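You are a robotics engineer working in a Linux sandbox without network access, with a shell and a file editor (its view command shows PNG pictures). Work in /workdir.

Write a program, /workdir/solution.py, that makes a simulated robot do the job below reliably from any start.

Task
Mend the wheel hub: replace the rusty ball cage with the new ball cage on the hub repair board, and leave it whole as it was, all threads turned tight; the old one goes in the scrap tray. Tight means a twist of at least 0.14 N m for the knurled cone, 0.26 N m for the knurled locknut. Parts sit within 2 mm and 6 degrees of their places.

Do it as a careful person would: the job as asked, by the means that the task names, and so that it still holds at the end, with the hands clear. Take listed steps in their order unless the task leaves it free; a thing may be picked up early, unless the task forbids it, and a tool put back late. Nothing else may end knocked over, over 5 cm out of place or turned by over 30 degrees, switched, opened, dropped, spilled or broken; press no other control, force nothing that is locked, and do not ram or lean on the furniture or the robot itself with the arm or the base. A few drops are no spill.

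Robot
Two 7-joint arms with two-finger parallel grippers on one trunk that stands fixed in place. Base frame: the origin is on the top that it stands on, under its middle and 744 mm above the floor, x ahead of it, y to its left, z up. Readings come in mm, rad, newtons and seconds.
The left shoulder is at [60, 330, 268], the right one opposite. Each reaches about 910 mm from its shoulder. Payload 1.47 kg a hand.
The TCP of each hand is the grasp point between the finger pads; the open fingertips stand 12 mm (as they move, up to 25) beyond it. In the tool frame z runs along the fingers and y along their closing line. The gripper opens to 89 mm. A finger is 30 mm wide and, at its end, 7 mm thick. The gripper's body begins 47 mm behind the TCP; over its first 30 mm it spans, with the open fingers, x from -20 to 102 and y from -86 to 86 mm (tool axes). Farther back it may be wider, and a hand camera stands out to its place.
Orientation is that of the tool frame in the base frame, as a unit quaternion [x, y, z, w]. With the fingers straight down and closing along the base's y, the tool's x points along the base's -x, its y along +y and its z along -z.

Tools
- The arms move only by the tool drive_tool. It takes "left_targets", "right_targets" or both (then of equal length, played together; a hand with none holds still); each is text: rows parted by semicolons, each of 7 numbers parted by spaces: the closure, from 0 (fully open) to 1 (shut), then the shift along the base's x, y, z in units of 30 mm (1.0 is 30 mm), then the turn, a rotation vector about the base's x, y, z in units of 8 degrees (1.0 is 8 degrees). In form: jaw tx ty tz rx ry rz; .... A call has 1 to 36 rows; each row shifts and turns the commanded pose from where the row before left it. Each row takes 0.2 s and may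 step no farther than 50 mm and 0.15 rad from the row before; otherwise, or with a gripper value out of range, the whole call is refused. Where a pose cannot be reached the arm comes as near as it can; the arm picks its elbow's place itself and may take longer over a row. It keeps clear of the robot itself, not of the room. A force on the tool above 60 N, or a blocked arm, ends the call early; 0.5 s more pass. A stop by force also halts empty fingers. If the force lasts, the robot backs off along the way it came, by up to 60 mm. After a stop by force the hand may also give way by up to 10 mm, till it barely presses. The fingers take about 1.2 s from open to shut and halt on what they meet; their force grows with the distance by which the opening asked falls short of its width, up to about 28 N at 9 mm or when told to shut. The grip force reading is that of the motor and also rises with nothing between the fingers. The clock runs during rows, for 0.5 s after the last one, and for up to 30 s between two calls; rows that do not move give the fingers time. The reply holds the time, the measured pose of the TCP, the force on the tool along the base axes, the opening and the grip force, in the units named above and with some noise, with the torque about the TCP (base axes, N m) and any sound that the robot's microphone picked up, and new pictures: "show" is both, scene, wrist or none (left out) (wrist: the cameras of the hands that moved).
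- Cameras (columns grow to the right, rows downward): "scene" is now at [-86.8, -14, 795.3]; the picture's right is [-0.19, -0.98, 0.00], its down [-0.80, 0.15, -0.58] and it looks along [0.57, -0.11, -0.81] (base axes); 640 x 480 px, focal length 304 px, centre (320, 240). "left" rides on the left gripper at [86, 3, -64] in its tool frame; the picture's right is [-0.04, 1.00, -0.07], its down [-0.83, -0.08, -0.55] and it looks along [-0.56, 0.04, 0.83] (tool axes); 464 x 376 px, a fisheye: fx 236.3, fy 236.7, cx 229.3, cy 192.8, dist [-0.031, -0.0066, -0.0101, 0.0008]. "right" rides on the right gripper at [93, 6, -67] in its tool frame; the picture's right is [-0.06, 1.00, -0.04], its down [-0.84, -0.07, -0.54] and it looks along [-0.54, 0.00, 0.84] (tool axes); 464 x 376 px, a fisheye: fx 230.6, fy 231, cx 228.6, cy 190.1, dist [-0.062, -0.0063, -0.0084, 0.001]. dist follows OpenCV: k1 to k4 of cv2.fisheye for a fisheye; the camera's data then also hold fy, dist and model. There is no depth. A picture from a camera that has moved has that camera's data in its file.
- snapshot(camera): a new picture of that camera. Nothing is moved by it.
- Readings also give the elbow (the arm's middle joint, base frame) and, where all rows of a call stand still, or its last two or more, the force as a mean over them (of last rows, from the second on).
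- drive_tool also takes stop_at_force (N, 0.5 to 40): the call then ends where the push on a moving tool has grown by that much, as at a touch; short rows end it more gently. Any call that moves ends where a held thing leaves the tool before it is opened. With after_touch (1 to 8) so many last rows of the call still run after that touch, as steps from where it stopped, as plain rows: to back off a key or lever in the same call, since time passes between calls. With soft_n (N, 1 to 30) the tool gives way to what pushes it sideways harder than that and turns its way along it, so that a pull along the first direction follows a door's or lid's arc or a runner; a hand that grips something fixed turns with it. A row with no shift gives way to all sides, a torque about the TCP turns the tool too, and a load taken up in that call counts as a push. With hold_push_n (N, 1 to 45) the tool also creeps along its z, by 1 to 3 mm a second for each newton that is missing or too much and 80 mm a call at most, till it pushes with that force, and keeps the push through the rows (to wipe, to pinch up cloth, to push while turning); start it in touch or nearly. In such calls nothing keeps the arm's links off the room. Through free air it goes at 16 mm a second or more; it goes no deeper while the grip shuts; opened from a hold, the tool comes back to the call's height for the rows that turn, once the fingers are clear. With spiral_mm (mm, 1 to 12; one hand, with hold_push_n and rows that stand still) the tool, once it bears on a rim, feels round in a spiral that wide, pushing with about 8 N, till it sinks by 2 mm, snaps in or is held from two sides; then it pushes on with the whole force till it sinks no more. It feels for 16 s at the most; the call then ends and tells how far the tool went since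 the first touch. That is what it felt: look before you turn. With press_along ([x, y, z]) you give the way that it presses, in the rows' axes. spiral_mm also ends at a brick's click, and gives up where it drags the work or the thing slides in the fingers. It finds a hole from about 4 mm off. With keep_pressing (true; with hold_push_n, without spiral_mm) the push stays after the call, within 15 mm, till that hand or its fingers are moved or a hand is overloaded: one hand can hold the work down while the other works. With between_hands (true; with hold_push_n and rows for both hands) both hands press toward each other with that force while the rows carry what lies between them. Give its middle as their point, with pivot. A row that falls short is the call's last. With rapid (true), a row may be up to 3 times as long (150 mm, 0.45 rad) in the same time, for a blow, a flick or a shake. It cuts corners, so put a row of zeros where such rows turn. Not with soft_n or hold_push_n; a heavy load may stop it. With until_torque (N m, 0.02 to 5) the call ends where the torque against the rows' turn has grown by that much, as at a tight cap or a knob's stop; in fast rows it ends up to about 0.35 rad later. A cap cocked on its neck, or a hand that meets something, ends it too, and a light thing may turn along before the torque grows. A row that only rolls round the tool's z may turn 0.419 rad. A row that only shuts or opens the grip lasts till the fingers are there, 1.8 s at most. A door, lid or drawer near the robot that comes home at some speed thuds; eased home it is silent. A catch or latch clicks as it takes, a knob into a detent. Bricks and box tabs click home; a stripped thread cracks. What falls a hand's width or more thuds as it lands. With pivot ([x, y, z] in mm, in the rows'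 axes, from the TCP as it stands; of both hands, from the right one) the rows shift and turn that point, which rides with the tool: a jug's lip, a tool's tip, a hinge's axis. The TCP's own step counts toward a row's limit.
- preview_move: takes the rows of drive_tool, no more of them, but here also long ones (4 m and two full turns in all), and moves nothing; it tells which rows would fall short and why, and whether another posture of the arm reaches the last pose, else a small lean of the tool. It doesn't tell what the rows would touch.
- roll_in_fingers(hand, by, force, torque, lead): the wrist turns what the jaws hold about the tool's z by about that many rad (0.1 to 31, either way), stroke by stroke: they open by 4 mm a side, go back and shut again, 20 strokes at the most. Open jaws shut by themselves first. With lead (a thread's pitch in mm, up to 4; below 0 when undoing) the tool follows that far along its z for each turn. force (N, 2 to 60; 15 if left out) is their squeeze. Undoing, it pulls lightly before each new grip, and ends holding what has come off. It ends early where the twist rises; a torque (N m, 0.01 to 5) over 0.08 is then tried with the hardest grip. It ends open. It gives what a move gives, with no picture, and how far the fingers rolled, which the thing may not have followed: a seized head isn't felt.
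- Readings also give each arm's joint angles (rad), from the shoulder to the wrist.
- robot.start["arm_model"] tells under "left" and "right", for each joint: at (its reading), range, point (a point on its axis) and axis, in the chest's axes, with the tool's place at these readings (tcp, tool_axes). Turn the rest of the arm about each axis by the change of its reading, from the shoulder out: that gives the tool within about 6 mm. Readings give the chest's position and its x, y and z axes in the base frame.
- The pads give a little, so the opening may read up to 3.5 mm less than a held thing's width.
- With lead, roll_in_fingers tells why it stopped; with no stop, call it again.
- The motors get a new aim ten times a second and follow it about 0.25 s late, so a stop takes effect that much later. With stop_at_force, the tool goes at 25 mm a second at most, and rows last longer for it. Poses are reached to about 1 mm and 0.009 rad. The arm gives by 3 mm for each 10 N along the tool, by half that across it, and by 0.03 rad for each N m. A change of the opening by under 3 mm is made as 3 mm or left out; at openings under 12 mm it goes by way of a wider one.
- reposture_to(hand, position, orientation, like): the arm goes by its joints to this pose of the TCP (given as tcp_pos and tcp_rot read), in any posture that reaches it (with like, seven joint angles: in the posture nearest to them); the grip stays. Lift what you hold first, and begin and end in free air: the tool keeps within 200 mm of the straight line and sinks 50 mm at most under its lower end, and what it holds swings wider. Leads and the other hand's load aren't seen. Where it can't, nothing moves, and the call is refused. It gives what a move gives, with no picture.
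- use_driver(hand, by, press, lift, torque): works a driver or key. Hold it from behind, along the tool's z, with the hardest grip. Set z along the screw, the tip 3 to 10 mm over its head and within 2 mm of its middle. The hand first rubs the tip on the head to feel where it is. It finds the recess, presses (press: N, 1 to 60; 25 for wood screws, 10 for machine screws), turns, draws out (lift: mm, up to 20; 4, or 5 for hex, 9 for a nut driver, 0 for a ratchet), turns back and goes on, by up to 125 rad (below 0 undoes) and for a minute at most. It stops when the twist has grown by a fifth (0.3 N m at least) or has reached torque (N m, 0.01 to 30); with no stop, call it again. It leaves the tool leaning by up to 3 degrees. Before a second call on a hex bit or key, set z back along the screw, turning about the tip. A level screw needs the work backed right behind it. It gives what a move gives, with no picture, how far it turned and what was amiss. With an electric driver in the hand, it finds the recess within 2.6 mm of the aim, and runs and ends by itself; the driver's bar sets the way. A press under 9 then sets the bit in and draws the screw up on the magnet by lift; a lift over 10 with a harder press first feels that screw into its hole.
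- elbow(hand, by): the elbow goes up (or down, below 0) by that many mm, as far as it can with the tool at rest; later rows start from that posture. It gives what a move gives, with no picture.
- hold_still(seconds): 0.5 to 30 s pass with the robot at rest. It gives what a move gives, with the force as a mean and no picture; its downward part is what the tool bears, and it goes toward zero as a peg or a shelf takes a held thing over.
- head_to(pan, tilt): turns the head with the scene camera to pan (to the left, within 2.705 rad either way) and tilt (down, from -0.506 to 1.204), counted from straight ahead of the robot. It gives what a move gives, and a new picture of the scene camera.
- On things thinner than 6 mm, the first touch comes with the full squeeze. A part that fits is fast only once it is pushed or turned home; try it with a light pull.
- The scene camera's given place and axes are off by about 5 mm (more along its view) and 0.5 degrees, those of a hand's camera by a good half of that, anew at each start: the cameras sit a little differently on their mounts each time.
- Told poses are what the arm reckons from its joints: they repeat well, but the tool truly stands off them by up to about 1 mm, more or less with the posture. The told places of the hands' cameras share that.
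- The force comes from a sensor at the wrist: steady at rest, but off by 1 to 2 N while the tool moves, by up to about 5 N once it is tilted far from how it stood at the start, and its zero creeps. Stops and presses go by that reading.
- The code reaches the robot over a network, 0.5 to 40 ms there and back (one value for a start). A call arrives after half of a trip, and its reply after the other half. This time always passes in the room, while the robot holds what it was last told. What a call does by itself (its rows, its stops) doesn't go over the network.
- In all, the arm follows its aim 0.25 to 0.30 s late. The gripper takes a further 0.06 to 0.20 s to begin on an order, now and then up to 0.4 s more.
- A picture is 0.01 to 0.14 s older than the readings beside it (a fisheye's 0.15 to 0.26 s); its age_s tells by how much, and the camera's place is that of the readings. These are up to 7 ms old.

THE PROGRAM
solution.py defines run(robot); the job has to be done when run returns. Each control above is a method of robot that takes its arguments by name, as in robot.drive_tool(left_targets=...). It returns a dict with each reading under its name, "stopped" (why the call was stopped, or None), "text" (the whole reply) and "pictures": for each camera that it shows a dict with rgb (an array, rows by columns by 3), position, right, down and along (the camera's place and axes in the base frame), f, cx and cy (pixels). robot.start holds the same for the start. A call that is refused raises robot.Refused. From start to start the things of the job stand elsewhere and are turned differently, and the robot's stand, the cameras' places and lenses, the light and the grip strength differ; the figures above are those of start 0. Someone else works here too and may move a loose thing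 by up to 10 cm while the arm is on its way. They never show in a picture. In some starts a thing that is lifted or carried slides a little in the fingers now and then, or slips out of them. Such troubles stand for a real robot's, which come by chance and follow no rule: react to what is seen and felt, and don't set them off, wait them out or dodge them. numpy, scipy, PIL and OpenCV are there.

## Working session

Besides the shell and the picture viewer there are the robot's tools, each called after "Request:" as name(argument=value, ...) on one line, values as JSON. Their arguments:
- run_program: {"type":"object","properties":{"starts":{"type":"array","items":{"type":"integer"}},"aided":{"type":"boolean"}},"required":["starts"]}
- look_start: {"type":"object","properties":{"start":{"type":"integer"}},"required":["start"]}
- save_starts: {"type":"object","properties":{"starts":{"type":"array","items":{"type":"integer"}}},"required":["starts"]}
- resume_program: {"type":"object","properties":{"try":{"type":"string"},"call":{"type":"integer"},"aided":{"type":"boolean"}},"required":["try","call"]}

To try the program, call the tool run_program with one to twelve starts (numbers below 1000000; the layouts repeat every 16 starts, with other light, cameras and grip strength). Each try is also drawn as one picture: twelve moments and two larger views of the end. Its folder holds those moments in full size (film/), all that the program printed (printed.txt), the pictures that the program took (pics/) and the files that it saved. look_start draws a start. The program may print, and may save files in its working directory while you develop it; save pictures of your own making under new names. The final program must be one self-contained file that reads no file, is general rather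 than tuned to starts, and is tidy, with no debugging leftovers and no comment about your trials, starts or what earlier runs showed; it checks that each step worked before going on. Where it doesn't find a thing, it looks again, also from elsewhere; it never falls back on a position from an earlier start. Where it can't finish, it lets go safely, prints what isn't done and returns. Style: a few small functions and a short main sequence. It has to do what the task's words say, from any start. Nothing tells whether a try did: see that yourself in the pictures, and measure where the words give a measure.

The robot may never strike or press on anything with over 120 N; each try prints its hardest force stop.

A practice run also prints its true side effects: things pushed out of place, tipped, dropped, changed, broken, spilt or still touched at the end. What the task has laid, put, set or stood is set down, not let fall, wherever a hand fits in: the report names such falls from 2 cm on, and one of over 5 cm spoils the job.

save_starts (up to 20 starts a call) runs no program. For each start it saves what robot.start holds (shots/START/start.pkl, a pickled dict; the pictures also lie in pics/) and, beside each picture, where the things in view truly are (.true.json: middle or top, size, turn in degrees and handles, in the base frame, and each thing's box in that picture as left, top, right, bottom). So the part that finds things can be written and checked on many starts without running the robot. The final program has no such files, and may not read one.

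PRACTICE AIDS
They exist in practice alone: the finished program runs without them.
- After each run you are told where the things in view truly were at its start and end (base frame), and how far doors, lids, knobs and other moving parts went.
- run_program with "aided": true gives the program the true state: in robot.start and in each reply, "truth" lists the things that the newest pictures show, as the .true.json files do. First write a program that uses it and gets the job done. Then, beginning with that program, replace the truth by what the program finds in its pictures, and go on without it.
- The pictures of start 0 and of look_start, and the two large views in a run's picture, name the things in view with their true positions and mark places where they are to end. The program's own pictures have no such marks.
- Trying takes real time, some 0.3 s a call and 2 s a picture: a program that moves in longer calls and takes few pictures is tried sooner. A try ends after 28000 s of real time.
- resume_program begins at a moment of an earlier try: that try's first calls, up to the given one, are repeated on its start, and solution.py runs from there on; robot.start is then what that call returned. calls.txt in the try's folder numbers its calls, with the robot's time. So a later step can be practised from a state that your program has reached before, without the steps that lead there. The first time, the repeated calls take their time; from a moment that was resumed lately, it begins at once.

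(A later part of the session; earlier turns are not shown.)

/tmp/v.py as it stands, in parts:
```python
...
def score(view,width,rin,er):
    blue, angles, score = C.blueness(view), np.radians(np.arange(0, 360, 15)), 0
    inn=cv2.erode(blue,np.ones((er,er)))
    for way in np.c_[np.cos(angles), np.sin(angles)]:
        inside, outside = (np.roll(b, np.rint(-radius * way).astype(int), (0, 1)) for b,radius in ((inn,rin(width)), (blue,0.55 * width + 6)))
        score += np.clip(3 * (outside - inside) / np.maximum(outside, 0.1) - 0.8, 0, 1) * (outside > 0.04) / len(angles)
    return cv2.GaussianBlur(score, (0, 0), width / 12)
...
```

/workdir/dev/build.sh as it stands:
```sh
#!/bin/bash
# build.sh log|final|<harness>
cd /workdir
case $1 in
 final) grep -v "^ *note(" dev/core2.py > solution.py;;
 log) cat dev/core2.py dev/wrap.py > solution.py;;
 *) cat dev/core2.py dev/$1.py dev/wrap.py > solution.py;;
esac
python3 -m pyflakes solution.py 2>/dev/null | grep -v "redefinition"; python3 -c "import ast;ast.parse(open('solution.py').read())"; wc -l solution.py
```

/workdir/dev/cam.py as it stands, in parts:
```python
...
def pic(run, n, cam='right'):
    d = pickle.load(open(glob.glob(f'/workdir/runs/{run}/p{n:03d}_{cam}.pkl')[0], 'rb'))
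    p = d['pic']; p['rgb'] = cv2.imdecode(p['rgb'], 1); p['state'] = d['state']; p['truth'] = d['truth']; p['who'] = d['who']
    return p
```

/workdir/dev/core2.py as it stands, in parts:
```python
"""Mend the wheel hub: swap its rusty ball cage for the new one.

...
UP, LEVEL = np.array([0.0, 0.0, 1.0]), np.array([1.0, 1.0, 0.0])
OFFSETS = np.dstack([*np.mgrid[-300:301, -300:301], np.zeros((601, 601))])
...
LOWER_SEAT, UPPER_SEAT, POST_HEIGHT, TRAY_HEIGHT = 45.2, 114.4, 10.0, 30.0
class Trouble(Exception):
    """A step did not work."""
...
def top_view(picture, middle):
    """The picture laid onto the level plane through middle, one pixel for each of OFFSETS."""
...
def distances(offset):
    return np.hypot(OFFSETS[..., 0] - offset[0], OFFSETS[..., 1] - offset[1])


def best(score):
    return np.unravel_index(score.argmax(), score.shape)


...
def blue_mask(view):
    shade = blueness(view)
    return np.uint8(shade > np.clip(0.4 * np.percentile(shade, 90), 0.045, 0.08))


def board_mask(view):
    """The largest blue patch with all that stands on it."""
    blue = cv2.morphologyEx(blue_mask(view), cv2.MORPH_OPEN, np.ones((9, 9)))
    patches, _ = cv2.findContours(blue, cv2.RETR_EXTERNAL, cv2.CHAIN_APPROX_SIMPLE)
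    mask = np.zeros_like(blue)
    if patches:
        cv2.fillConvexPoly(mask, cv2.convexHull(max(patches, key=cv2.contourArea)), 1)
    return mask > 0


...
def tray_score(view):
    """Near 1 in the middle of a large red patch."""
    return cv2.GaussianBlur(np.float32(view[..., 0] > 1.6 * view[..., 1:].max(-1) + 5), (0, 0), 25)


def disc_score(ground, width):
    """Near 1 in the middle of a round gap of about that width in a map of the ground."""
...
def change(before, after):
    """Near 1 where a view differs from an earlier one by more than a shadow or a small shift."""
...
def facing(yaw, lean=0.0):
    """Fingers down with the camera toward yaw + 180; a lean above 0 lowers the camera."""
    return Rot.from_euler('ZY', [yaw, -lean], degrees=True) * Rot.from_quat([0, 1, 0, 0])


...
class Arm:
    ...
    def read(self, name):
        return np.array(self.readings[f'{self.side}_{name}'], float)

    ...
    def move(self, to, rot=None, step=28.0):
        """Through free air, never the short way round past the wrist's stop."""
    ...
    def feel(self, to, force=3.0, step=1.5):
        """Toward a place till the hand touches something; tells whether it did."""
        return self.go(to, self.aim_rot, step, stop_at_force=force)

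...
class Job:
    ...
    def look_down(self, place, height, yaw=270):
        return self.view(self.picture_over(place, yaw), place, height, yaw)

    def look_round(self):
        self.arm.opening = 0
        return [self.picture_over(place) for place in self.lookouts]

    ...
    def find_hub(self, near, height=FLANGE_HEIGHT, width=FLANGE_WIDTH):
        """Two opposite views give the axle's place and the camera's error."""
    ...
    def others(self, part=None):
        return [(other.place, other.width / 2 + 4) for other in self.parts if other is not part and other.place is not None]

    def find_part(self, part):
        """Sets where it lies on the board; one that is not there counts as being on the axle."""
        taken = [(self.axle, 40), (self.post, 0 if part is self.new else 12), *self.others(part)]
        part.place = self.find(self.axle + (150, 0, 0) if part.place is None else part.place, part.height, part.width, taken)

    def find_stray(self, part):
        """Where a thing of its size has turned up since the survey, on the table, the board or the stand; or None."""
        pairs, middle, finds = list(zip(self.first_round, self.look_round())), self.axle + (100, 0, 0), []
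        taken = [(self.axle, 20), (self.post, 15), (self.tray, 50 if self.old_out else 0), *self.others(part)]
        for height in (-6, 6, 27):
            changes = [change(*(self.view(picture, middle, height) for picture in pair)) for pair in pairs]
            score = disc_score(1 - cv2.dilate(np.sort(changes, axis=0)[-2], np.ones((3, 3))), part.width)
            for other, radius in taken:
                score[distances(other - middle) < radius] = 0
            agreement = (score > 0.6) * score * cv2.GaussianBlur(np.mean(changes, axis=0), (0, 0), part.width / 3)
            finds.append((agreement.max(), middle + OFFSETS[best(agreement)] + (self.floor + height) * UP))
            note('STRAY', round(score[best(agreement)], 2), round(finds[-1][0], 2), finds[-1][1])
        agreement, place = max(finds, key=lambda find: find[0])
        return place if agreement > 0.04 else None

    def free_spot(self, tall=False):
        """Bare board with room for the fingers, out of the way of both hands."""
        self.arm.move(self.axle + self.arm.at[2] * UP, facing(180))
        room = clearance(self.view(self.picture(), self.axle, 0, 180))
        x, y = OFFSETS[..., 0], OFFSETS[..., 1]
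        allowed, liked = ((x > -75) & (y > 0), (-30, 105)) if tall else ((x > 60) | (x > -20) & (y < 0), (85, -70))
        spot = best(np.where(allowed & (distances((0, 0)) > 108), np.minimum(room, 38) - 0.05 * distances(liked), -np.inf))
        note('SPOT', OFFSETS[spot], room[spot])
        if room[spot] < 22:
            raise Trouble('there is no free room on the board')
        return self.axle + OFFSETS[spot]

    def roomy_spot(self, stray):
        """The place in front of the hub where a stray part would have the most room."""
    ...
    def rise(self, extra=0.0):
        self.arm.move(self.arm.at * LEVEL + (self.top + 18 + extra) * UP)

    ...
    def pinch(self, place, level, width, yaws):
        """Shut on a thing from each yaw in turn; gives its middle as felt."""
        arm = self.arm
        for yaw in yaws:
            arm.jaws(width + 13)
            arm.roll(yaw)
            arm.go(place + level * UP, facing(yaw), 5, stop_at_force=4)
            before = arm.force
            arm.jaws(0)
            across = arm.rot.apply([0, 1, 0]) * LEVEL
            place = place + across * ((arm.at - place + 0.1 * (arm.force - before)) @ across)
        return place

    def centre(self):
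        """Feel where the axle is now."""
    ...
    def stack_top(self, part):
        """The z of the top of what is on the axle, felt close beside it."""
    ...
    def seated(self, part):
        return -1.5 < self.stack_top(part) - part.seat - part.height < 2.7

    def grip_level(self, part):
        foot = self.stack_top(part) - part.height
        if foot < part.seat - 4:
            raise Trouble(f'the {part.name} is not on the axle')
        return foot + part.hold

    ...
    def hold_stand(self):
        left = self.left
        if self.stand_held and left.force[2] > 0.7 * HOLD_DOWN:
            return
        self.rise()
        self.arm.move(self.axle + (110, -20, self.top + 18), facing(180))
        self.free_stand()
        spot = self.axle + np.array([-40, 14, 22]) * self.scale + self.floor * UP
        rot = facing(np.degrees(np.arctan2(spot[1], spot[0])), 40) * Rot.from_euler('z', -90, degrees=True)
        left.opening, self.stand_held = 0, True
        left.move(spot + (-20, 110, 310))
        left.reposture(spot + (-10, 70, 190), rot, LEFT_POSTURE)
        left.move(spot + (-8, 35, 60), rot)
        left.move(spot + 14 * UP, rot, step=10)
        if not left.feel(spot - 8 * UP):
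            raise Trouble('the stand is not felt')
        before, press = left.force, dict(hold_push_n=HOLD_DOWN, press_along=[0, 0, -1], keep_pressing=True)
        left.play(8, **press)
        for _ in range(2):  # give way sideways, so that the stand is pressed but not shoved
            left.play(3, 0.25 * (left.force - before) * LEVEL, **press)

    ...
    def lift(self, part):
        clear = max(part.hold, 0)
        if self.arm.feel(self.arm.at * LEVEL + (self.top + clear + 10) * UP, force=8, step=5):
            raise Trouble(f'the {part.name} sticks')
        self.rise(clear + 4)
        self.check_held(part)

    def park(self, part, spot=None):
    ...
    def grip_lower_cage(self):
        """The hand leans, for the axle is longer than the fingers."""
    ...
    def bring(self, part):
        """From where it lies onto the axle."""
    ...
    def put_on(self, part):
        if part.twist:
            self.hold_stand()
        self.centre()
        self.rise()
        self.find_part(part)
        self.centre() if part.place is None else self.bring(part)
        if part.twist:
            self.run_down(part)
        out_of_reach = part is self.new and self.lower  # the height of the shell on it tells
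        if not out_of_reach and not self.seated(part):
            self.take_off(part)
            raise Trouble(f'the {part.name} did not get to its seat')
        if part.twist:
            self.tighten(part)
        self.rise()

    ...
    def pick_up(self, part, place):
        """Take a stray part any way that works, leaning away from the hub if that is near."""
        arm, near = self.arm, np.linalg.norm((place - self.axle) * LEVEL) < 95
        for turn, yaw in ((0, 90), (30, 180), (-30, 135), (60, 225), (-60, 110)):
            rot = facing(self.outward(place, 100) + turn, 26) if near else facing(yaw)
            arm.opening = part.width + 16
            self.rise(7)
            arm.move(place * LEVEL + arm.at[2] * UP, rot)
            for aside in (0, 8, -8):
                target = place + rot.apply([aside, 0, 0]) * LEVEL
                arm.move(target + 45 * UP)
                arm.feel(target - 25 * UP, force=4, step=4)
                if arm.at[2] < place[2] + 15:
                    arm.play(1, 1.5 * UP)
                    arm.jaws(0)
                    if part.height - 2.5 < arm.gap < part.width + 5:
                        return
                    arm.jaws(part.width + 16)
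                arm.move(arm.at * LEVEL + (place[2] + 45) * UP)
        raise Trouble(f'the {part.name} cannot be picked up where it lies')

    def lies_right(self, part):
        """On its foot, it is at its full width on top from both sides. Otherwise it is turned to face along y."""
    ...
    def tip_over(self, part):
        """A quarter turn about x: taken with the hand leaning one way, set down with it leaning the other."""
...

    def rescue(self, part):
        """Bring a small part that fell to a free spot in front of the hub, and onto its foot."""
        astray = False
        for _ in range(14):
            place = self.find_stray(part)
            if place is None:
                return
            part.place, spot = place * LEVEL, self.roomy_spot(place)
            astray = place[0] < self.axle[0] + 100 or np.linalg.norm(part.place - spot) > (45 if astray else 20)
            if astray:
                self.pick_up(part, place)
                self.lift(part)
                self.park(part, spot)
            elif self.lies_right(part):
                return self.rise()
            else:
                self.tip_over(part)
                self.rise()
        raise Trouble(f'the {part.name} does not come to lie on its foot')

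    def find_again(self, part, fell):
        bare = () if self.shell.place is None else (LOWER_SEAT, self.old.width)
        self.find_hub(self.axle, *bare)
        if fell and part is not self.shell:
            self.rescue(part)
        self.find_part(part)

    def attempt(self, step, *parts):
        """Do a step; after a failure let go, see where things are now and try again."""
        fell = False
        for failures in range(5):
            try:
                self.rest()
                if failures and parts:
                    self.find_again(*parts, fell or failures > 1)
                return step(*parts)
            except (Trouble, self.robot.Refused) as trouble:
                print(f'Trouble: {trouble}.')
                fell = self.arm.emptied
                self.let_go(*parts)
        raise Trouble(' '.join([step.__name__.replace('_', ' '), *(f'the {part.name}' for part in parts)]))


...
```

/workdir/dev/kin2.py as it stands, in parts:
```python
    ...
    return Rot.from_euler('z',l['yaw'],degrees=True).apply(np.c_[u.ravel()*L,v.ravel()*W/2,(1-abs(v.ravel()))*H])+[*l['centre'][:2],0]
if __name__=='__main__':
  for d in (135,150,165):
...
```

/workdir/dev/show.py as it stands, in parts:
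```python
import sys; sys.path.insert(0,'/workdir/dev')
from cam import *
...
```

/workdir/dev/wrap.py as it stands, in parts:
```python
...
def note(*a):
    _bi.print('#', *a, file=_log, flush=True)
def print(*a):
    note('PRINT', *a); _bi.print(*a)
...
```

```bash
cd /workdir && grep -n "PRINT\|STRAY\|STACK" runs/029_start2/log.txt | cut -c1-150 | awk 'NR<=200' | awk '{printf "%s | ", $0} /PRINT/{print ""}' | sed 's/# //g' | cut -c1-1500
```

```text
125:STACK locknut 1.03 | 151:STACK locknut 1.13 | 189:STACK locknut 0.83 | 225:STACK locknut 1.03 | 255:STACK locknut 1.13 | 288:STACK locknut 1.33 | 322:STACK locknut 1.13 | 353:STACK locknut 1.23 | 383:STACK locknut 1.13 | 414:STACK locknut 1.23 | 444:STACK locknut 1.23 | 475:STACK locknut 1.13 | 507:STACK locknut 1.33 | 541:STACK locknut 1.13 | 573:STACK locknut 1.03 | 603:STACK locknut 1.23 | 635:STACK locknut 1.23 | 670:STACK locknut 1.43 | 703:STACK locknut 1.43 | 736:STACK locknut 1.13 | 772:STACK locknut 1.33 | 807:STACK locknut 1.33 | 839:STACK locknut 1.23 | 871:STACK locknut 1.13 | 902:STACK locknut 1.13 | 933:STACK locknut 1.33 | 967:STACK locknut 1.23 | 1002:STACK locknut 1.33 | 1033:STACK locknut 1.13 | 1064:STACK locknut 1.23 | 1094:STACK locknut 1.23 | 1096:PRINT Trouble: the locknut has not come undone. | 
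1189:STACK locknut 1.03 | 1223:STACK locknut 1.43 | 1255:STACK locknut 1.13 | 1286:STACK locknut 1.33 | 1320:STACK locknut 1.23 | 1358:STACK locknut 1.13 | 1399:STACK locknut 1.43 | 1425:STACK locknut 1.43 | 1462:STACK locknut 1.23 | 1495:STACK locknut 1.33 | 1528:STACK locknut 1.33 | 1565:STACK locknut 1.33 | 1597:STACK locknut 1.23 | 1629:STACK locknut 1.33 | 1660:STACK locknut 1.23 | 1692:STACK locknut 1.13 | 1724:STACK locknut 1.33 | 1766:STACK locknut 1.03 | 1800:STACK locknut 1.33 | 1834:STACK locknut 1.33 | 1868:STACK locknut 1.23 | 1901:STACK locknut 1.23 | 1951:STACK locknut 1.43 | 1988:STACK locknut 1.43 | 2036:STACK locknut 1.53 | 2081:STACK locknut 1.43 | 2126:STACK locknut 1.83 | 2159:STACK locknut 2.33 | 2189:STACK locknut 2.53 | 2238:STACK locknut 3.23 | 2270:STACK locknut 3.63 | 2272:PRINT Trouble: the locknut has not come undone. | 
2312:STRAY 0.67 0.15 [ 340.14 -261.57    6.2 ] | 2313:STRAY 0.65 0.11 [ 306.14 -296.57   18.2 ] | 2314:STRAY 0.74 0.16 [ 310.14 -225.57   39.2 ] | 2431:PRINT Trouble: stopped in row 4 (right hand): the force on the tool passed its limit at 73 N (the readings are from after the stop); the comman | 
2471:STRAY 0.85 0.2 [ 248.14 -308.07    6.2 ] | 2472:STRAY 0.61 0.21 [ 333.14 -264.07   18.2 ] | 2473:STRAY 0.76 0.26 [ 312.14 -226.07   39.2 ] | 2602:PRINT Trouble: stopped in row 4 (right hand): the force on the tool passed its limit at 75 N (the readings are from after the stop); the comman | 
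2649:STRAY 0.84 0.34 [ 420.14 -263.57    6.2 ] | 2650:STRAY 0.83 0.31 [ 424.14 -260.57   18.2 ] | 2651:STRAY 0.8 0.22 [ 347.14 -300.57   39.2 ] | 2714:PRINT Trouble: the locknut cannot be picked up where it lies. | 
2727:PRINT Not done: take off the locknut, and the steps after that. | 
```

```bash
cd /workdir && grep -n "scrap>" runs/018_start19/log.txt | tail -14 | cut -c1-170; cat runs/018_start19/printed.txt; sed -n 2418,2431p runs/029_start2/log.txt | cut -c1-200; grep -c . runs/029_start2/calls.txt
```

```text
352:252 374s scrap>grip_upper_cage>jaws 331.3,-220.1,146.2 R-90,90,0 F-2.6,0.4,-0.4 T-0.39 g32/0.1  
353:253 375s scrap>grip_upper_cage 331.3,-220.1,146.2 R-90,90,0 F-2.3,0.4,-0.4 T-0.33 g32/0.2  
354:254 376s scrap>grip_upper_cage>jaws 331.3,-220.1,146.2 R-135,89.9,-45 F-2.3,0.7,-0.2 T-0.34 g25.2/28.1  
355:255 378s scrap>lift>feel 331.3,-220.5,187.2 R-89.9,89.9,-0.1 F-2.8,0.6,-0.8 T-0.42 g25.2/27.4 saf=8 
357:256 379s scrap>lift>rise>move 331.3,-220.5,199.9 R-134.9,89.9,-45.1 F-2.8,0.6,-1.3 T-0.41 g25.2/27.7  
359:257 380s scrap>rise>move 331.3,-220.6,215 R-134.9,89.9,-45.1 F-2.4,0.2,-1.1 T-0.36 g25.2/27.9  
361:258 382s scrap>find>look>look_down>move 495.5,-277.5,210.1 R-90.2,20.1,0.2 F-0.8,0.1,-0.9 T-0.04 g25.2/27.7  
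363:260 PIC right scrap>find>look>look_down>view
365:261 385s scrap>find>look>look_down>move 526.6,-189.5,210.3 R-90.2,20,0.1 F-0.7,0,-1.1 T-0.03 g25.2/27.6  
367:263 PIC right scrap>find>look>look_down>view
369:264 387s scrap>hover>move 533.2,-118.8,213.7 R-89.8,40,0.2 F-1.3,0.5,-1.4 T-0.12 g25.2/27.6  
371:265 389s scrap>hover>move 533.3,-118.2,68.4 R-89.8,40,0.2 F-1.2,0.4,-1.5 T-0.1 g25.2/28.2  
373:266 392s scrap>feel 533,-119.5,44.3 R-90,40,0.2 F-1.8,-0.1,0.7 T-0.11 g25.2/27.7 saf=3.0 row 10: TOUCH
376:267 393s scrap>jaws 533.3,-118.7,44.3 R-90,40,0.2 F-1.4,0.4,-1.2 T-0.12 g36/0.1  
The hub is mended.
1891 4265s find_again>rescue>pick_up>feel 306.7,-224,59.7 R-20.2,-25.9,-0.2 F0.1,-2.4,2.6 T0.13 g38/0 saf=4 row 14: TOUCH
1892 4266s find_again>rescue>pick_up 306.4,-224.8,61 R-20.3,-25.9,-0.1 F0.3,-2.1,1.6 T0.13 g38/0.2  
1893 4268s find_again>rescue>pick_up>jaws 306.4,-224.8,61 R-20.3,-25.9,-0.1 F0.4,-2.1,1.6 T0.13 g0/22  
1894 4269s find_again>rescue>pick_up>jaws 306.4,-224.8,61 R-20.3,-25.9,-0.1 F0.4,-2,1.6 T0.11 g38/0.1  
1895 4270s find_again>rescue>pick_up>move 306,-225.5,106.7 R-20.3,-25.8,0.1 F0.2,-2.2,1.7 T0.12 g38/0  
1896 4271s find_again>rescue>pick_up>rise>move 305.6,-225.9,201.1 R-20.4,-26,-0 F0.6,-2.5,1.9 T0.13 g38/0  
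1897 4275s find_again>rescue>pick_up>move 318.2,-218.4,200.9 R-140,-25.9,-0.1 F-1.4,-1.9,2.1 T-0.03 g38/0.2  
1898 4277s find_again>rescue>pick_up>move 321.1,-216.3,134.2 R-141.7,-25.8,2.3 F-2.2,-1.7,5.5 T-0.07 g38/0  row 4: the force on the tool passed its limit at 73 N (the readings are from after the stop)
    TRUE hub shell 359 -251 90 yaw 30.0 tilt 0
    TRUE ball cage 359 -251 122 yaw 33.0 tilt 0
    TRUE axle spacer 359 -251 140 yaw -79.0 tilt 0
    TRUE knurled cone 359 -251 130 yaw 99.0 tilt 0
    TRUE knurled locknut 359 -251 148 yaw 21.0 tilt 0
# PRINT Trouble: stopped in row 4 (right hand): the force on the tool passed its limit at 73 N (the readings are from after the stop); the commanded pose is now the measured one.
2106
```

```bash
cd /workdir && for d in runs/022_* runs/018_*; do if grep -q "grip_upper_cage" $d/log.txt; then echo -n "$d: "; grep "scrap>grip_upper_cage>jaws\|scrap>lift\|scrap>hover\|scrap>feel\|scrap>rise" $d/log.txt | sed -E 's/.* g([0-9.]+)\/.*/\1/' | tr '\n' ' '; echo; fi; done; cat dev/cam.py | head -40; ls dev
```

```text
runs/022_start20: 30.4 25.6 25.6 25.6 25.6 25.6 25.6 25.6 
runs/022_start35: 32 25.1 25.1 25.1 25.1 25.1 25.1 25.1 
runs/022_start36: 28.8 25.6 25.6 25.6 25.6 25.6 25.6 25.6 
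runs/022_start38: 30 27.6 29.3 24.3 24.3 24.3 24.3 24.3 24.3 24.3 
runs/022_start43: 29.1 28.3 30.4 8.8 30.4 25.2 25.2 25.2 25.2 25.2 25.2 25.2 
runs/022_start44: 27.7 23.9 23.9 23.9 23.9 23.9 23.9 23.9 
runs/018_start19: 32 25.2 25.2 25.2 25.2 25.2 25.2 25.2 
runs/018_start20: 32.3 28.8 32.8 9.2 31.6 9.2 31.6 25.6 25.6 25.6 25.6 25.6 25.6 25.6 
runs/018_start27: 32 28.4 31.7 8.9 31.7 8.9 31.7 25.7 25.7 25.7 25.7 25.7 25.7 25.7 
runs/018_start28: 30.4 24.1 24.1 24.1 24.1 24.1 24.1 24.1 
runs/018_start29: 30.9 24.5 24.5 24.5 24.5 24.5 24.5 24.5 
runs/018_start30: 30.8 27.3 30.8 8.4 30.1 8.4 30.1 23.4 23.4 23.4 23.4 23.4 23.4 23.4 
import numpy as np, cv2, pickle, json, glob
from scipy.spatial.transform import Rotation as Rot
np.set_printoptions(suppress=True, precision=2, linewidth=200)
def project(pic, P):
    P = np.asarray(P, float)
    q = (P - pic['position']) @ np.array([pic['right'], pic['down'], pic['along']]).T
    if pic.get('model') == 'fisheye':
        r = np.hypot(q[..., 0], q[..., 1]) + 1e-9
        t = np.arctan2(r, q[..., 2]); k = pic['dist']
        s = t * (1 + k[0] * t**2 + k[1] * t**4 + k[2] * t**6 + k[3] * t**8) / r
    else: s = 1 / q[..., 2]
    return np.stack([pic['cx'] + pic['f'] * s * q[..., 0], pic['cy'] + pic.get('fy', pic['f']) * s * q[..., 1]], -1)
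def sample(pic, P):
    uv = project(pic, P).astype(np.float32)
    return cv2.remap(pic['rgb'], uv[..., 0], uv[..., 1], cv2.INTER_CUBIC)
def load(f):
    d = pickle.load(open(f, 'rb')); return list(d['pictures'].values())[0], d
def pic(run, n, cam='right'):
    d = pickle.load(open(glob.glob(f'/workdir/runs/{run}/p{n:03d}_{cam}.pkl')[0], 'rb'))
    p = d['pic']; p['rgb'] = cv2.imdecode(p['rgb'], 1); p['state'] = d['state']; p['truth'] = d['truth']; p['who'] = d['who']
    return p
arm.py
base.py
build.sh
cam.py
core1.py
core2.py
core2_v16.py
core2_v18.py
core2_v21.py
exp.py
geo.py
holes.py
holes2.py
kin.py
kin2.py
lg.sh
mont.py
res.py
show.py
tight.py
undo.py
vt.py
wrap.py
x_base.py
x_drop.py
x_drop2.py
x_jam.py
x_left.py
x_seat.py
```

```bash
cd /workdir && cp dev/core2.py dev/core2_v29.py && grep -c STRAY runs/*/log.txt | grep -v ":0" ; cat dev/x_drop2.py; grep "FLOOR" runs/021_start5/log.txt; grep "look_round" runs/021_start5/log.txt | grep PIC | head -14
```

```text
runs/020_start12/log.txt:15
runs/020_start20/log.txt:9
runs/020_start33/log.txt:9
runs/021_start0/log.txt:15
runs/021_start10/log.txt:24
runs/021_start13/log.txt:78
runs/021_start14/log.txt:21
runs/021_start4/log.txt:3
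runs/021_start5/log.txt:6
runs/021_start6/log.txt:27
runs/021_start7/log.txt:21
runs/021_start8/log.txt:27
runs/021_start9/log.txt:33
runs/029_start19/log.txt:54
runs/029_start2/log.txt:9

def run(robot):
    job = Job(robot)
    job.attempt(job.survey)
    rng = np.random.default_rng(int(job.floor * 100 + job.axle[0]))
    names = {'locknut': 'knurled locknut', 'spacer': 'axle spacer', 'cone': 'knurled cone', 'new cage': 'ball cage'}
    def where(part):
        c = [t for t in _state['truth'] if t['name'] == names[part.name] and 'centre' in t]
        c.sort(key=lambda t: t['centre'][2])
        return '%s tilt %s' % (np.round(c[0]['centre'] - job.axle - job.floor * UP), c[0].get('tilt')) if c else 'unseen'
    def drop(part):
        arm = job.arm
        job.rest(); job.rise(); job.find_part(part)
        job.fetch(part, job.floor + 10 * (np.linalg.norm(part.place - job.post) < 8))
        job.rise(10)
        u = rng.uniform(0, 0.9)
        arm.move(part.place * (1 - u) + job.axle * u + arm.at[2] * UP, facing(180, rng.uniform(-60, 20)))
        arm.jaws(part.width + 6)
        note('DROP', part.name)
        for k in range(2):
            try:
                job.let_go(part); job.find_hub(job.axle); w = where(part); t0 = _state['last']['time']; n0 = _state['n']
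                job.rescue(part); job.find_part(part)
                note('RESULT', part.name, n0, w, '->', where(part), None if part.place is None else np.round(part.place - job.axle), round(_state['last']['time'] - t0))
                if part.place is not None: return True
            except Trouble as t:
                note('RESULT', part.name, _state['n'], 'trouble', t)
        job.let_go(part)
    job.lower = False
    for part in (job.nut, job.spacer, job.cone): job.attempt(job.take_off, part)
    if rng.uniform() < 0.36:
        job.free_stand(); job.attempt(job.take_off, job.shell)
        part, arm = job.shell, job.arm
        job.rest(); job.rise(); job.find_part(part); job.fetch(part, job.floor); job.rise(62)
        u = rng.uniform(0, 0.7)
        arm.move(part.place * (1 - u) + job.axle * u + arm.at[2] * UP, facing(180, rng.uniform(-8, 8)))
        arm.jaws(part.width + 3); job.let_go(part)
        for p in job.look_round():
            pass
        note('RESULT shell', u, [(t['name'], np.round(t['centre'] - job.axle - job.floor * UP), t.get('tilt')) for t in _state['truth'] if 'cage' in t['name'] or 'shell' in t['name']])
        job.find_hub(job.axle, LOWER_SEAT, job.old.width)
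        return
    for part in (job.nut, job.cone, job.cone):
        if not drop(part): return
    for part in (job.cone, job.spacer, job.nut): job.attempt(job.put_on, part)
    job.let_go(None)
# FLOOR 8.7000493999506 0.9835526315789473 [-1.  0.  0.]
36 PIC right survey>look_round>picture_over>picture
39 PIC right survey>look_round>picture_over>picture
42 PIC right survey>look_round>picture_over>picture
45 PIC right survey>look_round>picture_over>picture
48 PIC right survey>look_round>picture_over>picture
51 PIC right survey>look_round>picture_over>picture
282 PIC right e>find_stray>look_round>picture_over>picture
285 PIC right e>find_stray>look_round>picture_over>picture
288 PIC right e>find_stray>look_round>picture_over>picture
291 PIC right e>find_stray>look_round>picture_over>picture
294 PIC right e>find_stray>look_round>picture_over>picture
297 PIC right e>find_stray>look_round>picture_over>picture
343 PIC right e>find_stray>look_round>picture_over>picture
346 PIC right e>find_stray>look_round>picture_over>picture
```

```bash
cd /workdir && cat > dev/stray_eval.py <<'EOF'
import sys, re, glob; sys.path.insert(0, '/workdir/dev')
from cam import *
import core2 as C
from multiprocessing import Pool
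W = {'knurled locknut': 24.1, 'axle spacer': 18, 'knurled cone': 25, 'rusty ball cage': 26, 'ball cage': 26}
def one(run):
    out = []
    L = open(f'/workdir/runs/{run}/log.txt').read().split('\n')
    fl = [l for l in L if l.startswith('# FLOOR')][0]; v = [float(x) for x in re.findall(r'-?\d+\.?\d*', fl)]
    floor, scale, err = v[0], v[1], np.array(v[2:5])
    ns = [int(l.split()[0]) for l in L if ' PIC ' in l and 'look_round' in l]
    rounds = [ns[i:i + 6] for i in range(0, len(ns) - 5, 6)]
    ax = np.array([float(x) for x in re.findall(r'-?\d+\.?\d*', [l for l in L if l.startswith('# AXLE')][0])[:3]])
    middle = ax + (100, 0, 0)
    view = lambda p, h: C.top_view(p, middle + (floor + h) * C.UP - C.facing(270).apply(err))
    first = [pic(run, n) for n in rounds[0]]
    for r in rounds[1:9]:
        now = [pic(run, n) for n in r]
        T = {}
        for p in now + first[:0]:
            for t in p['truth'] or []:
                if t['name'] in W and 'centre' in t: T[(t['name'], tuple(t['centre']))] = t
        post = [t['centre'] for p in first for t in p['truth'] if t['name'] == 'ball cage' and t['centre'][2] < floor + 25][0]
        things = [(k[0], np.array(k[1])) for k in T if k[1][2] < floor + 45] + [('post', np.array(post)), ('axle', ax)]
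        cands = []
        for h in (-6, 6, 27):
            ch = [C.change(view(a, h), view(b, h)) for a, b in zip(first, now)]
            sc = C.disc_score(1 - cv2.dilate(np.sort(ch, axis=0)[-2], np.ones((3, 3))), 25 * scale)
            ag = sc * cv2.GaussianBlur(np.mean(ch, axis=0), (0, 0), 25 * scale / 3)
            pk = (ag == cv2.dilate(ag, np.ones((21, 21)))) & (sc > 0.55) & (ag > 0.04)
            for i, j in zip(*np.nonzero(pk)):
                P = middle + C.OFFSETS[i, j]
                d = [(np.linalg.norm((P - c)[:2]), n) for n, c in things]
                cands.append((ag[i, j], sc[i, j], h, P - ax, min(d)))
        cands.sort(key=lambda c: -c[0])
        seen = set(); s = []
        for a, sc, h, P, (d, n) in cands:
            lab = n.split()[-1] if d < (20 if n == 'axle' else 15) else 'FALSE'
            if lab in ('post', 'axle') or lab in seen and (lab != 'FALSE' or sum('FALSE' in x for x in s) > 1): continue
            seen.add(lab); s.append('%s %.2f/%.2f h%d (%d,%d)%s' % (lab, a, sc, h, P[0], P[1], ' %s+%d' % (n.split()[-1], d) if lab == 'FALSE' else ''))
        miss = [n.split()[-1] + str(np.round(c - ax - floor * C.UP)) for n, c in things if n.split()[-1] not in seen and n not in ('post', 'axle')]
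        out.append('%s %d: %s  MISS %s' % (run, r[0], '; '.join(s), miss))
    return out
if __name__ == '__main__':
    with Pool(4) as p:
        for o in p.map(one, sys.argv[1:]): print('\n'.join(o[:5]))
EOF
nproc; time python3 dev/stray_eval.py 021_start0 021_start10 021_start13 021_start14 021_start4 021_start5 021_start6 021_start7 021_start8 021_start9 029_start19 029_start2 2>&1 | cut -c1-260
```

```text
2
021_start0 281: spacer 0.66/1.00 h6 (135,-84); cone 0.60/0.73 h6 (141,-35); locknut 0.57/0.72 h6 (111,-35)  MISS ['cage[201. -26.  15.]']
021_start0 381: cone 0.77/0.94 h6 (157,-39); locknut 0.76/0.99 h6 (111,33); spacer 0.66/1.00 h6 (135,-84)  MISS ['cage[202. -27.  15.]']
021_start0 466: cone 0.77/0.98 h6 (150,-36); locknut 0.76/0.99 h6 (111,33); spacer 0.66/1.00 h6 (135,-84)  MISS ['cage[202. -27.  15.]']
021_start0 520: locknut 0.76/0.99 h6 (111,33); spacer 0.66/1.00 h6 (135,-84); cone 0.60/0.97 h6 (108,-35)  MISS ['cage[202. -27.  15.]']
021_start0 562: locknut 0.76/0.99 h6 (111,33); spacer 0.67/0.99 h6 (135,-84); cone 0.65/0.91 h6 (106,-52); FALSE 0.17/0.77 h6 (-145,-13) axle+145; FALSE 0.15/0.71 h-6 (-160,-14) axle+160  MISS ['cage[202. -27.  15.]']
021_start10 275: cone 0.77/0.93 h6 (105,13); locknut 0.71/0.97 h6 (79,-33); spacer 0.67/1.00 h6 (137,-24)  MISS ['cage[232. -25.  13.]']
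021_start10 358: locknut 0.76/0.98 h6 (146,72); spacer 0.67/1.00 h6 (138,-24); cone 0.61/0.89 h-6 (196,217); FALSE 0.28/0.78 h27 (191,193) cone+25  MISS ['cage[232. -25.  13.]']
021_start10 450: locknut 0.76/0.99 h6 (146,72); cone 0.76/0.95 h6 (92,14); spacer 0.67/1.00 h6 (138,-24); FALSE 0.22/0.70 h6 (96,183) locknut+120; FALSE 0.20/0.65 h-6 (97,189) locknut+125  MISS ['cage[232. -25.  13.]']
021_start10 502: locknut 0.76/0.98 h6 (146,72); cone 0.75/0.96 h6 (160,23); spacer 0.67/1.00 h6 (138,-24); FALSE 0.21/0.70 h6 (97,183) locknut+120; FALSE 0.19/0.66 h-6 (97,189) locknut+125  MISS ['cage[232. -25.  13.]']
021_start10 540: locknut 0.76/0.98 h6 (146,72); cone 0.76/0.97 h6 (143,23); spacer 0.67/1.00 h6 (138,-24); FALSE 0.21/0.69 h6 (96,183) locknut+120; FALSE 0.20/0.67 h-6 (98,188) locknut+124  MISS ['cage[232. -25.  13.]']
021_start13 288: cone 0.77/0.97 h6 (131,-42); locknut 0.61/0.90 h27 (35,-24); spacer 0.56/1.00 h6 (128,-91)  MISS ['cage[200. -32.  14.]']
021_start13 371: locknut 0.74/0.99 h6 (112,-6); cone 0.64/0.96 h6 (88,-67); spacer 0.56/1.00 h6 (128,-91)  MISS ['cage[200. -32.  14.]']
021_start13 425: locknut 0.74/0.99 h6 (112,-6); cone 0.73/0.96 h6 (56,-78); spacer 0.56/1.00 h6 (128,-91)  MISS ['cage[200. -32.  14.]']
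021_start13 477: locknut 0.74/0.98 h6 (111,-5); cone 0.52/0.72 h6 (132,-75); spacer 0.49/0.71 h6 (128,-89)  MISS ['cage[201. -32.  14.]']
021_start13 519: locknut 0.74/0.99 h6 (112,-5); cone 0.60/0.87 h6 (129,-91)  MISS ['cage[201. -32.  14.]']
021_start14 269: spacer 0.71/0.98 h6 (107,-1); cone 0.67/0.79 h6 (96,47); locknut 0.61/0.94 h6 (98,-52)  MISS ['cage[227. -24.  13.]']
021_start14 354: locknut 0.73/0.90 h6 (125,107); spacer 0.70/0.98 h6 (107,-1); cone 0.55/0.68 h27 (37,18)  MISS ['cage[227. -24.  13.]']
021_start14 437: locknut 0.73/0.90 h6 (125,107); spacer 0.71/0.98 h6 (107,-1); cone 0.70/0.91 h6 (96,49)  MISS ['cage[227. -24.  13.]']
021_start14 495: locknut 0.73/0.90 h6 (125,107); spacer 0.71/0.98 h6 (107,-1); cone 0.63/0.94 h6 (129,-65)  MISS ['cage[227. -24.  13.]']
021_start14 533: locknut 0.72/0.89 h6 (125,107); spacer 0.70/0.98 h6 (107,-1); cone 0.54/0.97 h6 (126,-90)  MISS ['cage[227. -24.  13.]']
021_start4 277: spacer 0.71/0.99 h6 (99,36); cone 0.65/0.76 h6 (142,66); locknut 0.16/0.75 h-6 (79,256); FALSE 0.13/0.61 h-6 (-123,78) axle+145  MISS ['cage[217. -14.  15.]']
021_start5 282: locknut 0.74/0.96 h6 (79,-45); cone 0.70/0.86 h6 (140,-45); spacer 0.69/0.99 h6 (106,-6)  MISS ['cage[184.  12.  13.]']
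021_start5 343: cone 0.70/0.87 h6 (140,-45); locknut 0.69/0.86 h6 (141,5); spacer 0.65/0.89 h6 (106,-6)  MISS ['cage[185.  13.  13.]']
021_start6 147:   MISS ['cage[201. -34.  13.]']
021_start6 381: cone 0.69/0.93 h6 (107,-19); locknut 0.67/0.97 h6 (49,-45); spacer 0.63/1.00 h6 (139,-76)  MISS ['cage[202. -35.  13.]']
021_start6 502: cone 0.78/0.98 h6 (129,-17); spacer 0.63/1.00 h6 (138,-76); locknut 0.63/0.96 h6 (47,-43)  MISS ['cage[202. -35.  13.]']
021_start6 556: cone 0.81/0.97 h6 (69,110); locknut 0.64/0.98 h6 (47,-43); spacer 0.63/1.00 h6 (139,-76)  MISS ['cage[202. -35.  13.]']
021_start6 610: cone 0.67/0.98 h6 (112,1); locknut 0.64/0.97 h6 (47,-43); spacer 0.63/1.00 h6 (139,-76)  MISS ['cage[202. -35.  13.]']
021_start7 281: cone 0.70/0.82 h6 (102,23); spacer 0.69/0.99 h6 (150,-41); locknut 0.62/0.90 h27 (39,-13); FALSE 0.37/0.59 h6 (25,-18) locknut+17; FALSE 0.29/0.56 h-6 (18,-22) locknut+25  MISS ['cage[213.   4.  14.]']
021_start7 364: spacer 0.69/0.99 h6 (150,-41); locknut 0.67/0.95 h6 (108,-19); cone 0.66/0.78 h6 (88,25); FALSE 0.52/0.68 h-6 (78,19) cone+15  MISS ['cage[213.   4.  14.]']
021_start7 416: spacer 0.57/0.68 h6 (149,-40); locknut 0.56/0.74 h-6 (107,-20); cone 0.50/0.59 h6 (151,-10)  MISS ['cage[213.   4.  14.]']
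021_start7 485: spacer 0.69/0.99 h6 (149,-40); cone 0.50/0.58 h6 (114,5); locknut 0.44/0.56 h6 (108,-19)  MISS ['cage[213.   4.  14.]']
021_start7 539: cone 0.76/0.94 h6 (112,70); spacer 0.70/0.99 h6 (149,-40); locknut 0.68/0.97 h6 (110,-20)  MISS ['cage[213.   4.  14.]']
021_start8 300: locknut 0.66/0.97 h6 (76,-86); cone 0.61/0.82 h6 (128,-51); spacer 0.56/1.00 h6 (123,-101)  MISS ['cage[183. -56.  13.]']
021_start8 385: locknut 0.78/0.97 h6 (107,96); cone 0.60/0.85 h6 (127,-49); spacer 0.56/1.00 h6 (123,-101)  MISS ['cage[183. -56.  13.]']
021_start8 443: locknut 0.77/0.97 h6 (108,96); cone 0.56/0.87 h6 (214,-139); spacer 0.56/1.00 h6 (123,-101); FALSE 0.51/0.89 h27 (203,-127) cone+17  MISS ['cage[183. -56.  13.]']
021_start8 485: locknut 0.78/0.98 h6 (108,96); spacer 0.56/1.00 h6 (123,-101); cone 0.52/0.79 h-6 (211,-165); FALSE 0.33/0.75 h27 (197,-148) cone+24  MISS ['cage[183. -56.  13.]']
021_start8 539: locknut 0.78/0.97 h6 (108,96); spacer 0.56/1.00 h6 (123,-101); cone 0.52/0.85 h6 (218,-137)  MISS ['cage[183. -56.  13.]']
021_start9 295: spacer 0.68/0.99 h6 (146,-69); cone 0.53/0.63 h6 (107,-2); locknut 0.47/0.60 h27 (79,12); FALSE 0.41/0.58 h-6 (70,11) locknut+20  MISS ['cage[198. -16.  13.]']
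021_start9 349: spacer 0.70/0.99 h6 (146,-69); cone 0.66/0.79 h6 (105,-2); locknut 0.43/0.96 h6 (106,-53)  MISS ['cage[198. -16.  13.]']
021_start9 407: cone 0.67/0.81 h6 (106,-2); spacer 0.52/0.61 h6 (145,-67); locknut 0.47/0.62 h27 (150,-52)  MISS ['cage[199. -16.  13.]']
021_start9 479: cone 0.74/0.92 h6 (146,21); locknut 0.56/0.71 h6 (146,-51); spacer 0.56/0.69 h6 (132,-53)  MISS ['cage[199. -16.  13.]']
021_start9 552: locknut 0.55/0.70 h6 (149,-50); cone 0.48/0.78 h6 (105,-35); FALSE 0.37/0.78 h27 (123,103) cone+135; FALSE 0.36/0.70 h6 (125,110) cone+142  MISS ['cage[199. -16.  13.]', 'spacer[133. -51.   4.]']
029_start19 342: cone 0.77/0.93 h6 (98,41); spacer 0.68/0.99 h-6 (107,-6); locknut 0.63/0.97 h-6 (94,-55); cage 0.55/0.93 h6 (231,65)  MISS []
029_start19 376: cone 0.75/0.93 h6 (173,-36); spacer 0.68/0.99 h-6 (107,-6); locknut 0.63/0.97 h-6 (94,-55); cage 0.55/0.93 h6 (231,65)  MISS []
029_start19 712: spacer 0.67/0.99 h-6 (108,-8); locknut 0.63/0.97 h-6 (95,-56); cage 0.45/0.57 h6 (224,64); cone 0.45/0.55 h-6 (194,80)  MISS []
029_start19 810: spacer 0.68/0.99 h-6 (108,-8); cone 0.66/0.75 h6 (189,66); locknut 0.63/0.97 h-6 (95,-56); FALSE 0.50/0.67 h-6 (170,16) cone+53; FALSE 0.50/0.67 h6 (170,15) cone+54; cage 0.39/0.81 h6 (257,73)  MISS []
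029_start19 917: locknut 0.65/0.95 h-6 (94,-55); FALSE 0.10/0.65 h6 (-61,-16) axle+63  MISS ['spacer[105. -17.   4.]', 'cone[127.  19.  17.]', 'cage[119.  52.   8.]']
029_start2 1806: FALSE 0.15/0.72 h27 (-41,24) axle+47; FALSE 0.12/0.64 h-6 (-44,21) axle+48  MISS ['cage[191. -16.  14.]']
029_start2 1916: FALSE 0.26/0.58 h27 (18,-16) axle+24; FALSE 0.25/0.75 h27 (-39,23) axle+45  MISS ['cage[191. -16.  14.]']
029_start2 2029: FALSE 0.32/0.81 h-6 (69,-14) axle+70; FALSE 0.32/0.88 h-6 (-77,-3) axle+77  MISS ['cage[191. -16.  14.]']
real	1m12.095s
user	2m12.863s
sys	0m2.391s
```

```bash
cd /workdir && python3 - <<'EOF'
p='dev/core2.py'; s=open(p).read()
def rep(a,b):
    global s
    assert s.count(a)==1,(s.count(a),a)
    s=s.replace(a,b)
rep('''def board_mask(view):
    """The largest blue patch with all that stands on it."""
    blue = cv2.morphologyEx(blue_mask(view), cv2.MORPH_OPEN, np.ones((9, 9)))
    patches, _ = cv2.findContours(blue, cv2.RETR_EXTERNAL, cv2.CHAIN_APPROX_SIMPLE)
    mask = np.zeros_like(blue)
    if patches:
        cv2.fillConvexPoly(mask, cv2.convexHull(max(patches, key=cv2.contourArea)), 1)
    return mask > 0
''','''def red_mask(view):
    return np.uint8(view[..., 0] > 1.6 * view[..., 1:].max(-1) + 5)


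def largest_patch(mask):
    """With all that stands on it."""
    patches, _ = cv2.findContours(cv2.morphologyEx(mask, cv2.MORPH_OPEN, np.ones((9, 9))), cv2.RETR_EXTERNAL, cv2.CHAIN_APPROX_SIMPLE)
    filled = np.zeros_like(mask)
    if patches:
        cv2.fillConvexPoly(filled, cv2.convexHull(max(patches, key=cv2.contourArea)), 1)
    return filled > 0


def board_mask(view):
    return largest_patch(blue_mask(view))


def tray_mask(view):
    return largest_patch(red_mask(view) & board_mask(view))
''')
rep('''    return cv2.GaussianBlur(np.float32(view[..., 0] > 1.6 * view[..., 1:].max(-1) + 5), (0, 0), 25)
''','''    return cv2.GaussianBlur(np.float32(red_mask(view)), (0, 0), 25)
''')
a=s.index('    def find_stray'); b=s.index('    def free_spot')
s=s[:a]+'''    def find_stray(self, part):
        """Where a thing of its size has turned up since the survey, on the table, the board or the stand; or None."""
        pairs, middle = list(zip(self.first_round, self.look_round())), self.axle + (100, 0, 0)
        heights, scores = (-6, 6, 27), []
        for height in heights:
            changes = [change(*(self.view(picture, middle, height) for picture in pair)) for pair in pairs]
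            disc = disc_score(1 - cv2.dilate(np.sort(changes, axis=0)[-2], np.ones((3, 3))), part.width)
            scores.append((disc > 0.55) * disc * cv2.GaussianBlur(np.mean(changes, axis=0), (0, 0), part.width / 3))
        peaks = np.max(scores, axis=0)
        peaks[peaks < cv2.dilate(peaks, np.ones((21, 21)))] = 0
        for other, radius in [(self.axle, 20), (self.post, 15), *self.others(part)]:
            peaks[distances(other - middle) < radius] = 0
        spot = best(peaks)
        height = heights[np.argmax([score[spot] for score in scores])]
        note('STRAY', round(peaks[spot], 2), middle + OFFSETS[spot], height)
        return middle + OFFSETS[spot] + (self.floor + height) * UP if peaks[spot] > 0.15 else None

    def in_tray(self, place):
        return tray_mask(self.look_down(place * LEVEL, TRAY_HEIGHT / 2))[distances((0, 0)) < 2].all()

'''+s[b:]
rep('''    def grip_level(self, part):
''','''    def in_reach(self, part):
        """The fingers cannot feel the lower seat from above."""
        return part.seat + part.height > self.top - 60

    def on_axle(self, part):
        self.centre()
        felt = self.in_reach(part) and self.stack_top(part) > part.seat + part.height - 4
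        self.rise()
        return felt

    def grip_level(self, part):
''')
rep('''        arm = self.arm
        if part.place is None:
            self.centre()
            self.grip_lower_cage()''','''        arm = self.arm
        if part.place is self.tray:
            return self.doubts.append('the rusty cage fell into the tray before it was set down')
        if part.place is None:
            self.centre()
            self.grip_lower_cage()''')
rep('''        self.rise()
        self.find_part(part)
        self.centre() if part.place is None else self.bring(part)
''','''        if part.place is not None:
            self.rise()
            self.find_part(part)
            self.centre() if part.place is None else self.bring(part)
''')
rep('''        out_of_reach = part is self.new and self.lower  # the height of the shell on it tells
        if not out_of_reach and not self.seated(part):
''','''        if self.in_reach(part) and not self.seated(part):  # of a lower cage, the height of the shell on it tells
''')
rep('''                arm.move(target + 45 * UP)
                arm.feel(target - 25 * UP, force=4, step=4)
''','''                if not arm.feel(target + 45 * UP, force=6, step=5):
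                    arm.feel(target - 25 * UP, force=4, step=4)
''')
rep('''                arm.move(arm.at * LEVEL + (place[2] + 45) * UP)
''','''                arm.move(arm.at + 45 * UP)
''')
a=s.index('    def rescue'); b=s.index('    def attempt')
s=s[:a]+'''    def rescue(self, part):
        """Bring a small part that fell to a free spot in front of the hub, and onto its foot; tells whether it was seen."""
        astray = False
        for _ in range(14):
            place = self.find_stray(part)
            if place is None:
                return False
            if part is self.old and self.in_tray(place):
                part.place = self.tray
                return True
            part.place, spot = place * LEVEL, self.roomy_spot(place)
            astray = place[0] < self.axle[0] + 100 or np.linalg.norm(part.place - spot) > (45 if astray else 20)
            if astray:
                self.pick_up(part, place)
                self.lift(part)
                self.park(part, spot)
            elif self.lies_right(part):
                self.rise()
                return True
            else:
                self.tip_over(part)
                self.rise()
        raise Trouble(f'the {part.name} does not come to lie on its foot')

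    def find_again(self, part, fell):
        bare = () if self.shell.place is None else (LOWER_SEAT, self.old.width)
        self.find_hub(self.axle, *bare)
        if self.on_axle(part):
            part.place = None
        elif not (fell and part is not self.shell and self.rescue(part)):
            self.find_part(part)

'''+s[b:]
open(p,'w').write(s)
EOF
dev/build.sh log; python3 - <<'EOF'
import sys; sys.path.insert(0,'/workdir/dev')
from cam import *
import core2 as C
p=pic('029_start19',322)
for pl in [(560,-146),(533,-125),(590,-160),(575,-185)]:
    v=C.top_view(p,np.array([*pl,26.])); m=C.tray_mask(v); print(pl,m.sum(),m[C.distances((0,0))<2].all())
EOF
```

```text
943 solution.py
(560, -146) 10380 True
(533, -125) 10380 True
(590, -160) 10380 False
(575, -185) 10380 False
```

```bash
cd /workdir && sed -i 's/self.stack_top(part) > part.seat + part.height - 4$/self.stack_top(part) > part.seat + part.height - 1.5/' dev/core2.py && grep -n "part.height - 1.5" dev/core2.py && dev/build.sh log && cat runs/022_*/log.txt runs/018_*/log.txt | grep STACK | awk '{k=$3; v=$NF; if(!(k in mn)||v<mn[k])mn[k]=v; if(!(k in mx)||v>mx[k])mx[k]=v} END{for(k in mn)print k,mn[k],mx[k]}'; cat dev/res.py | head -40
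```

```text
444:        felt = self.in_reach(part) and self.stack_top(part) > part.seat + part.height - 1.5
943 solution.py
spacer 0.56 4.96
new 0.7 1.21
locknut -6.65 7.94
hub 0.63 1.26
cone 0.5 5.44
import sys,re
for r in sys.argv[1:]:
    out='';st=[];n=0
    for l in open(f'/workdir/runs/{r}/log.txt'):
        if l[0].isdigit(): n=l.split()[0]
        if l.startswith('# STRAY'):
            v=[float(x) for x in re.findall(r'-?[0-9.]+',l)]; st.append(v)
            if len(st)==3: b=max(st,key=lambda v:v[1]); out+=' @%s S%.2f(%d,%d,%d)'%(n,b[1],*b[2:]); st=[]
        elif l.startswith('# LIES'): out+=' L'+l.split()[-1]
        elif l.startswith('# RESULT'): out+='\n   => '+re.sub(r'\.(?=[ \],])|array|[()]','',re.sub(r'  +',' ',l[9:]))
        elif l.startswith('# PRINT'): out+=' @%s !%s'%(n,l[17:60].strip())
    print('==',r,out.rstrip())
```

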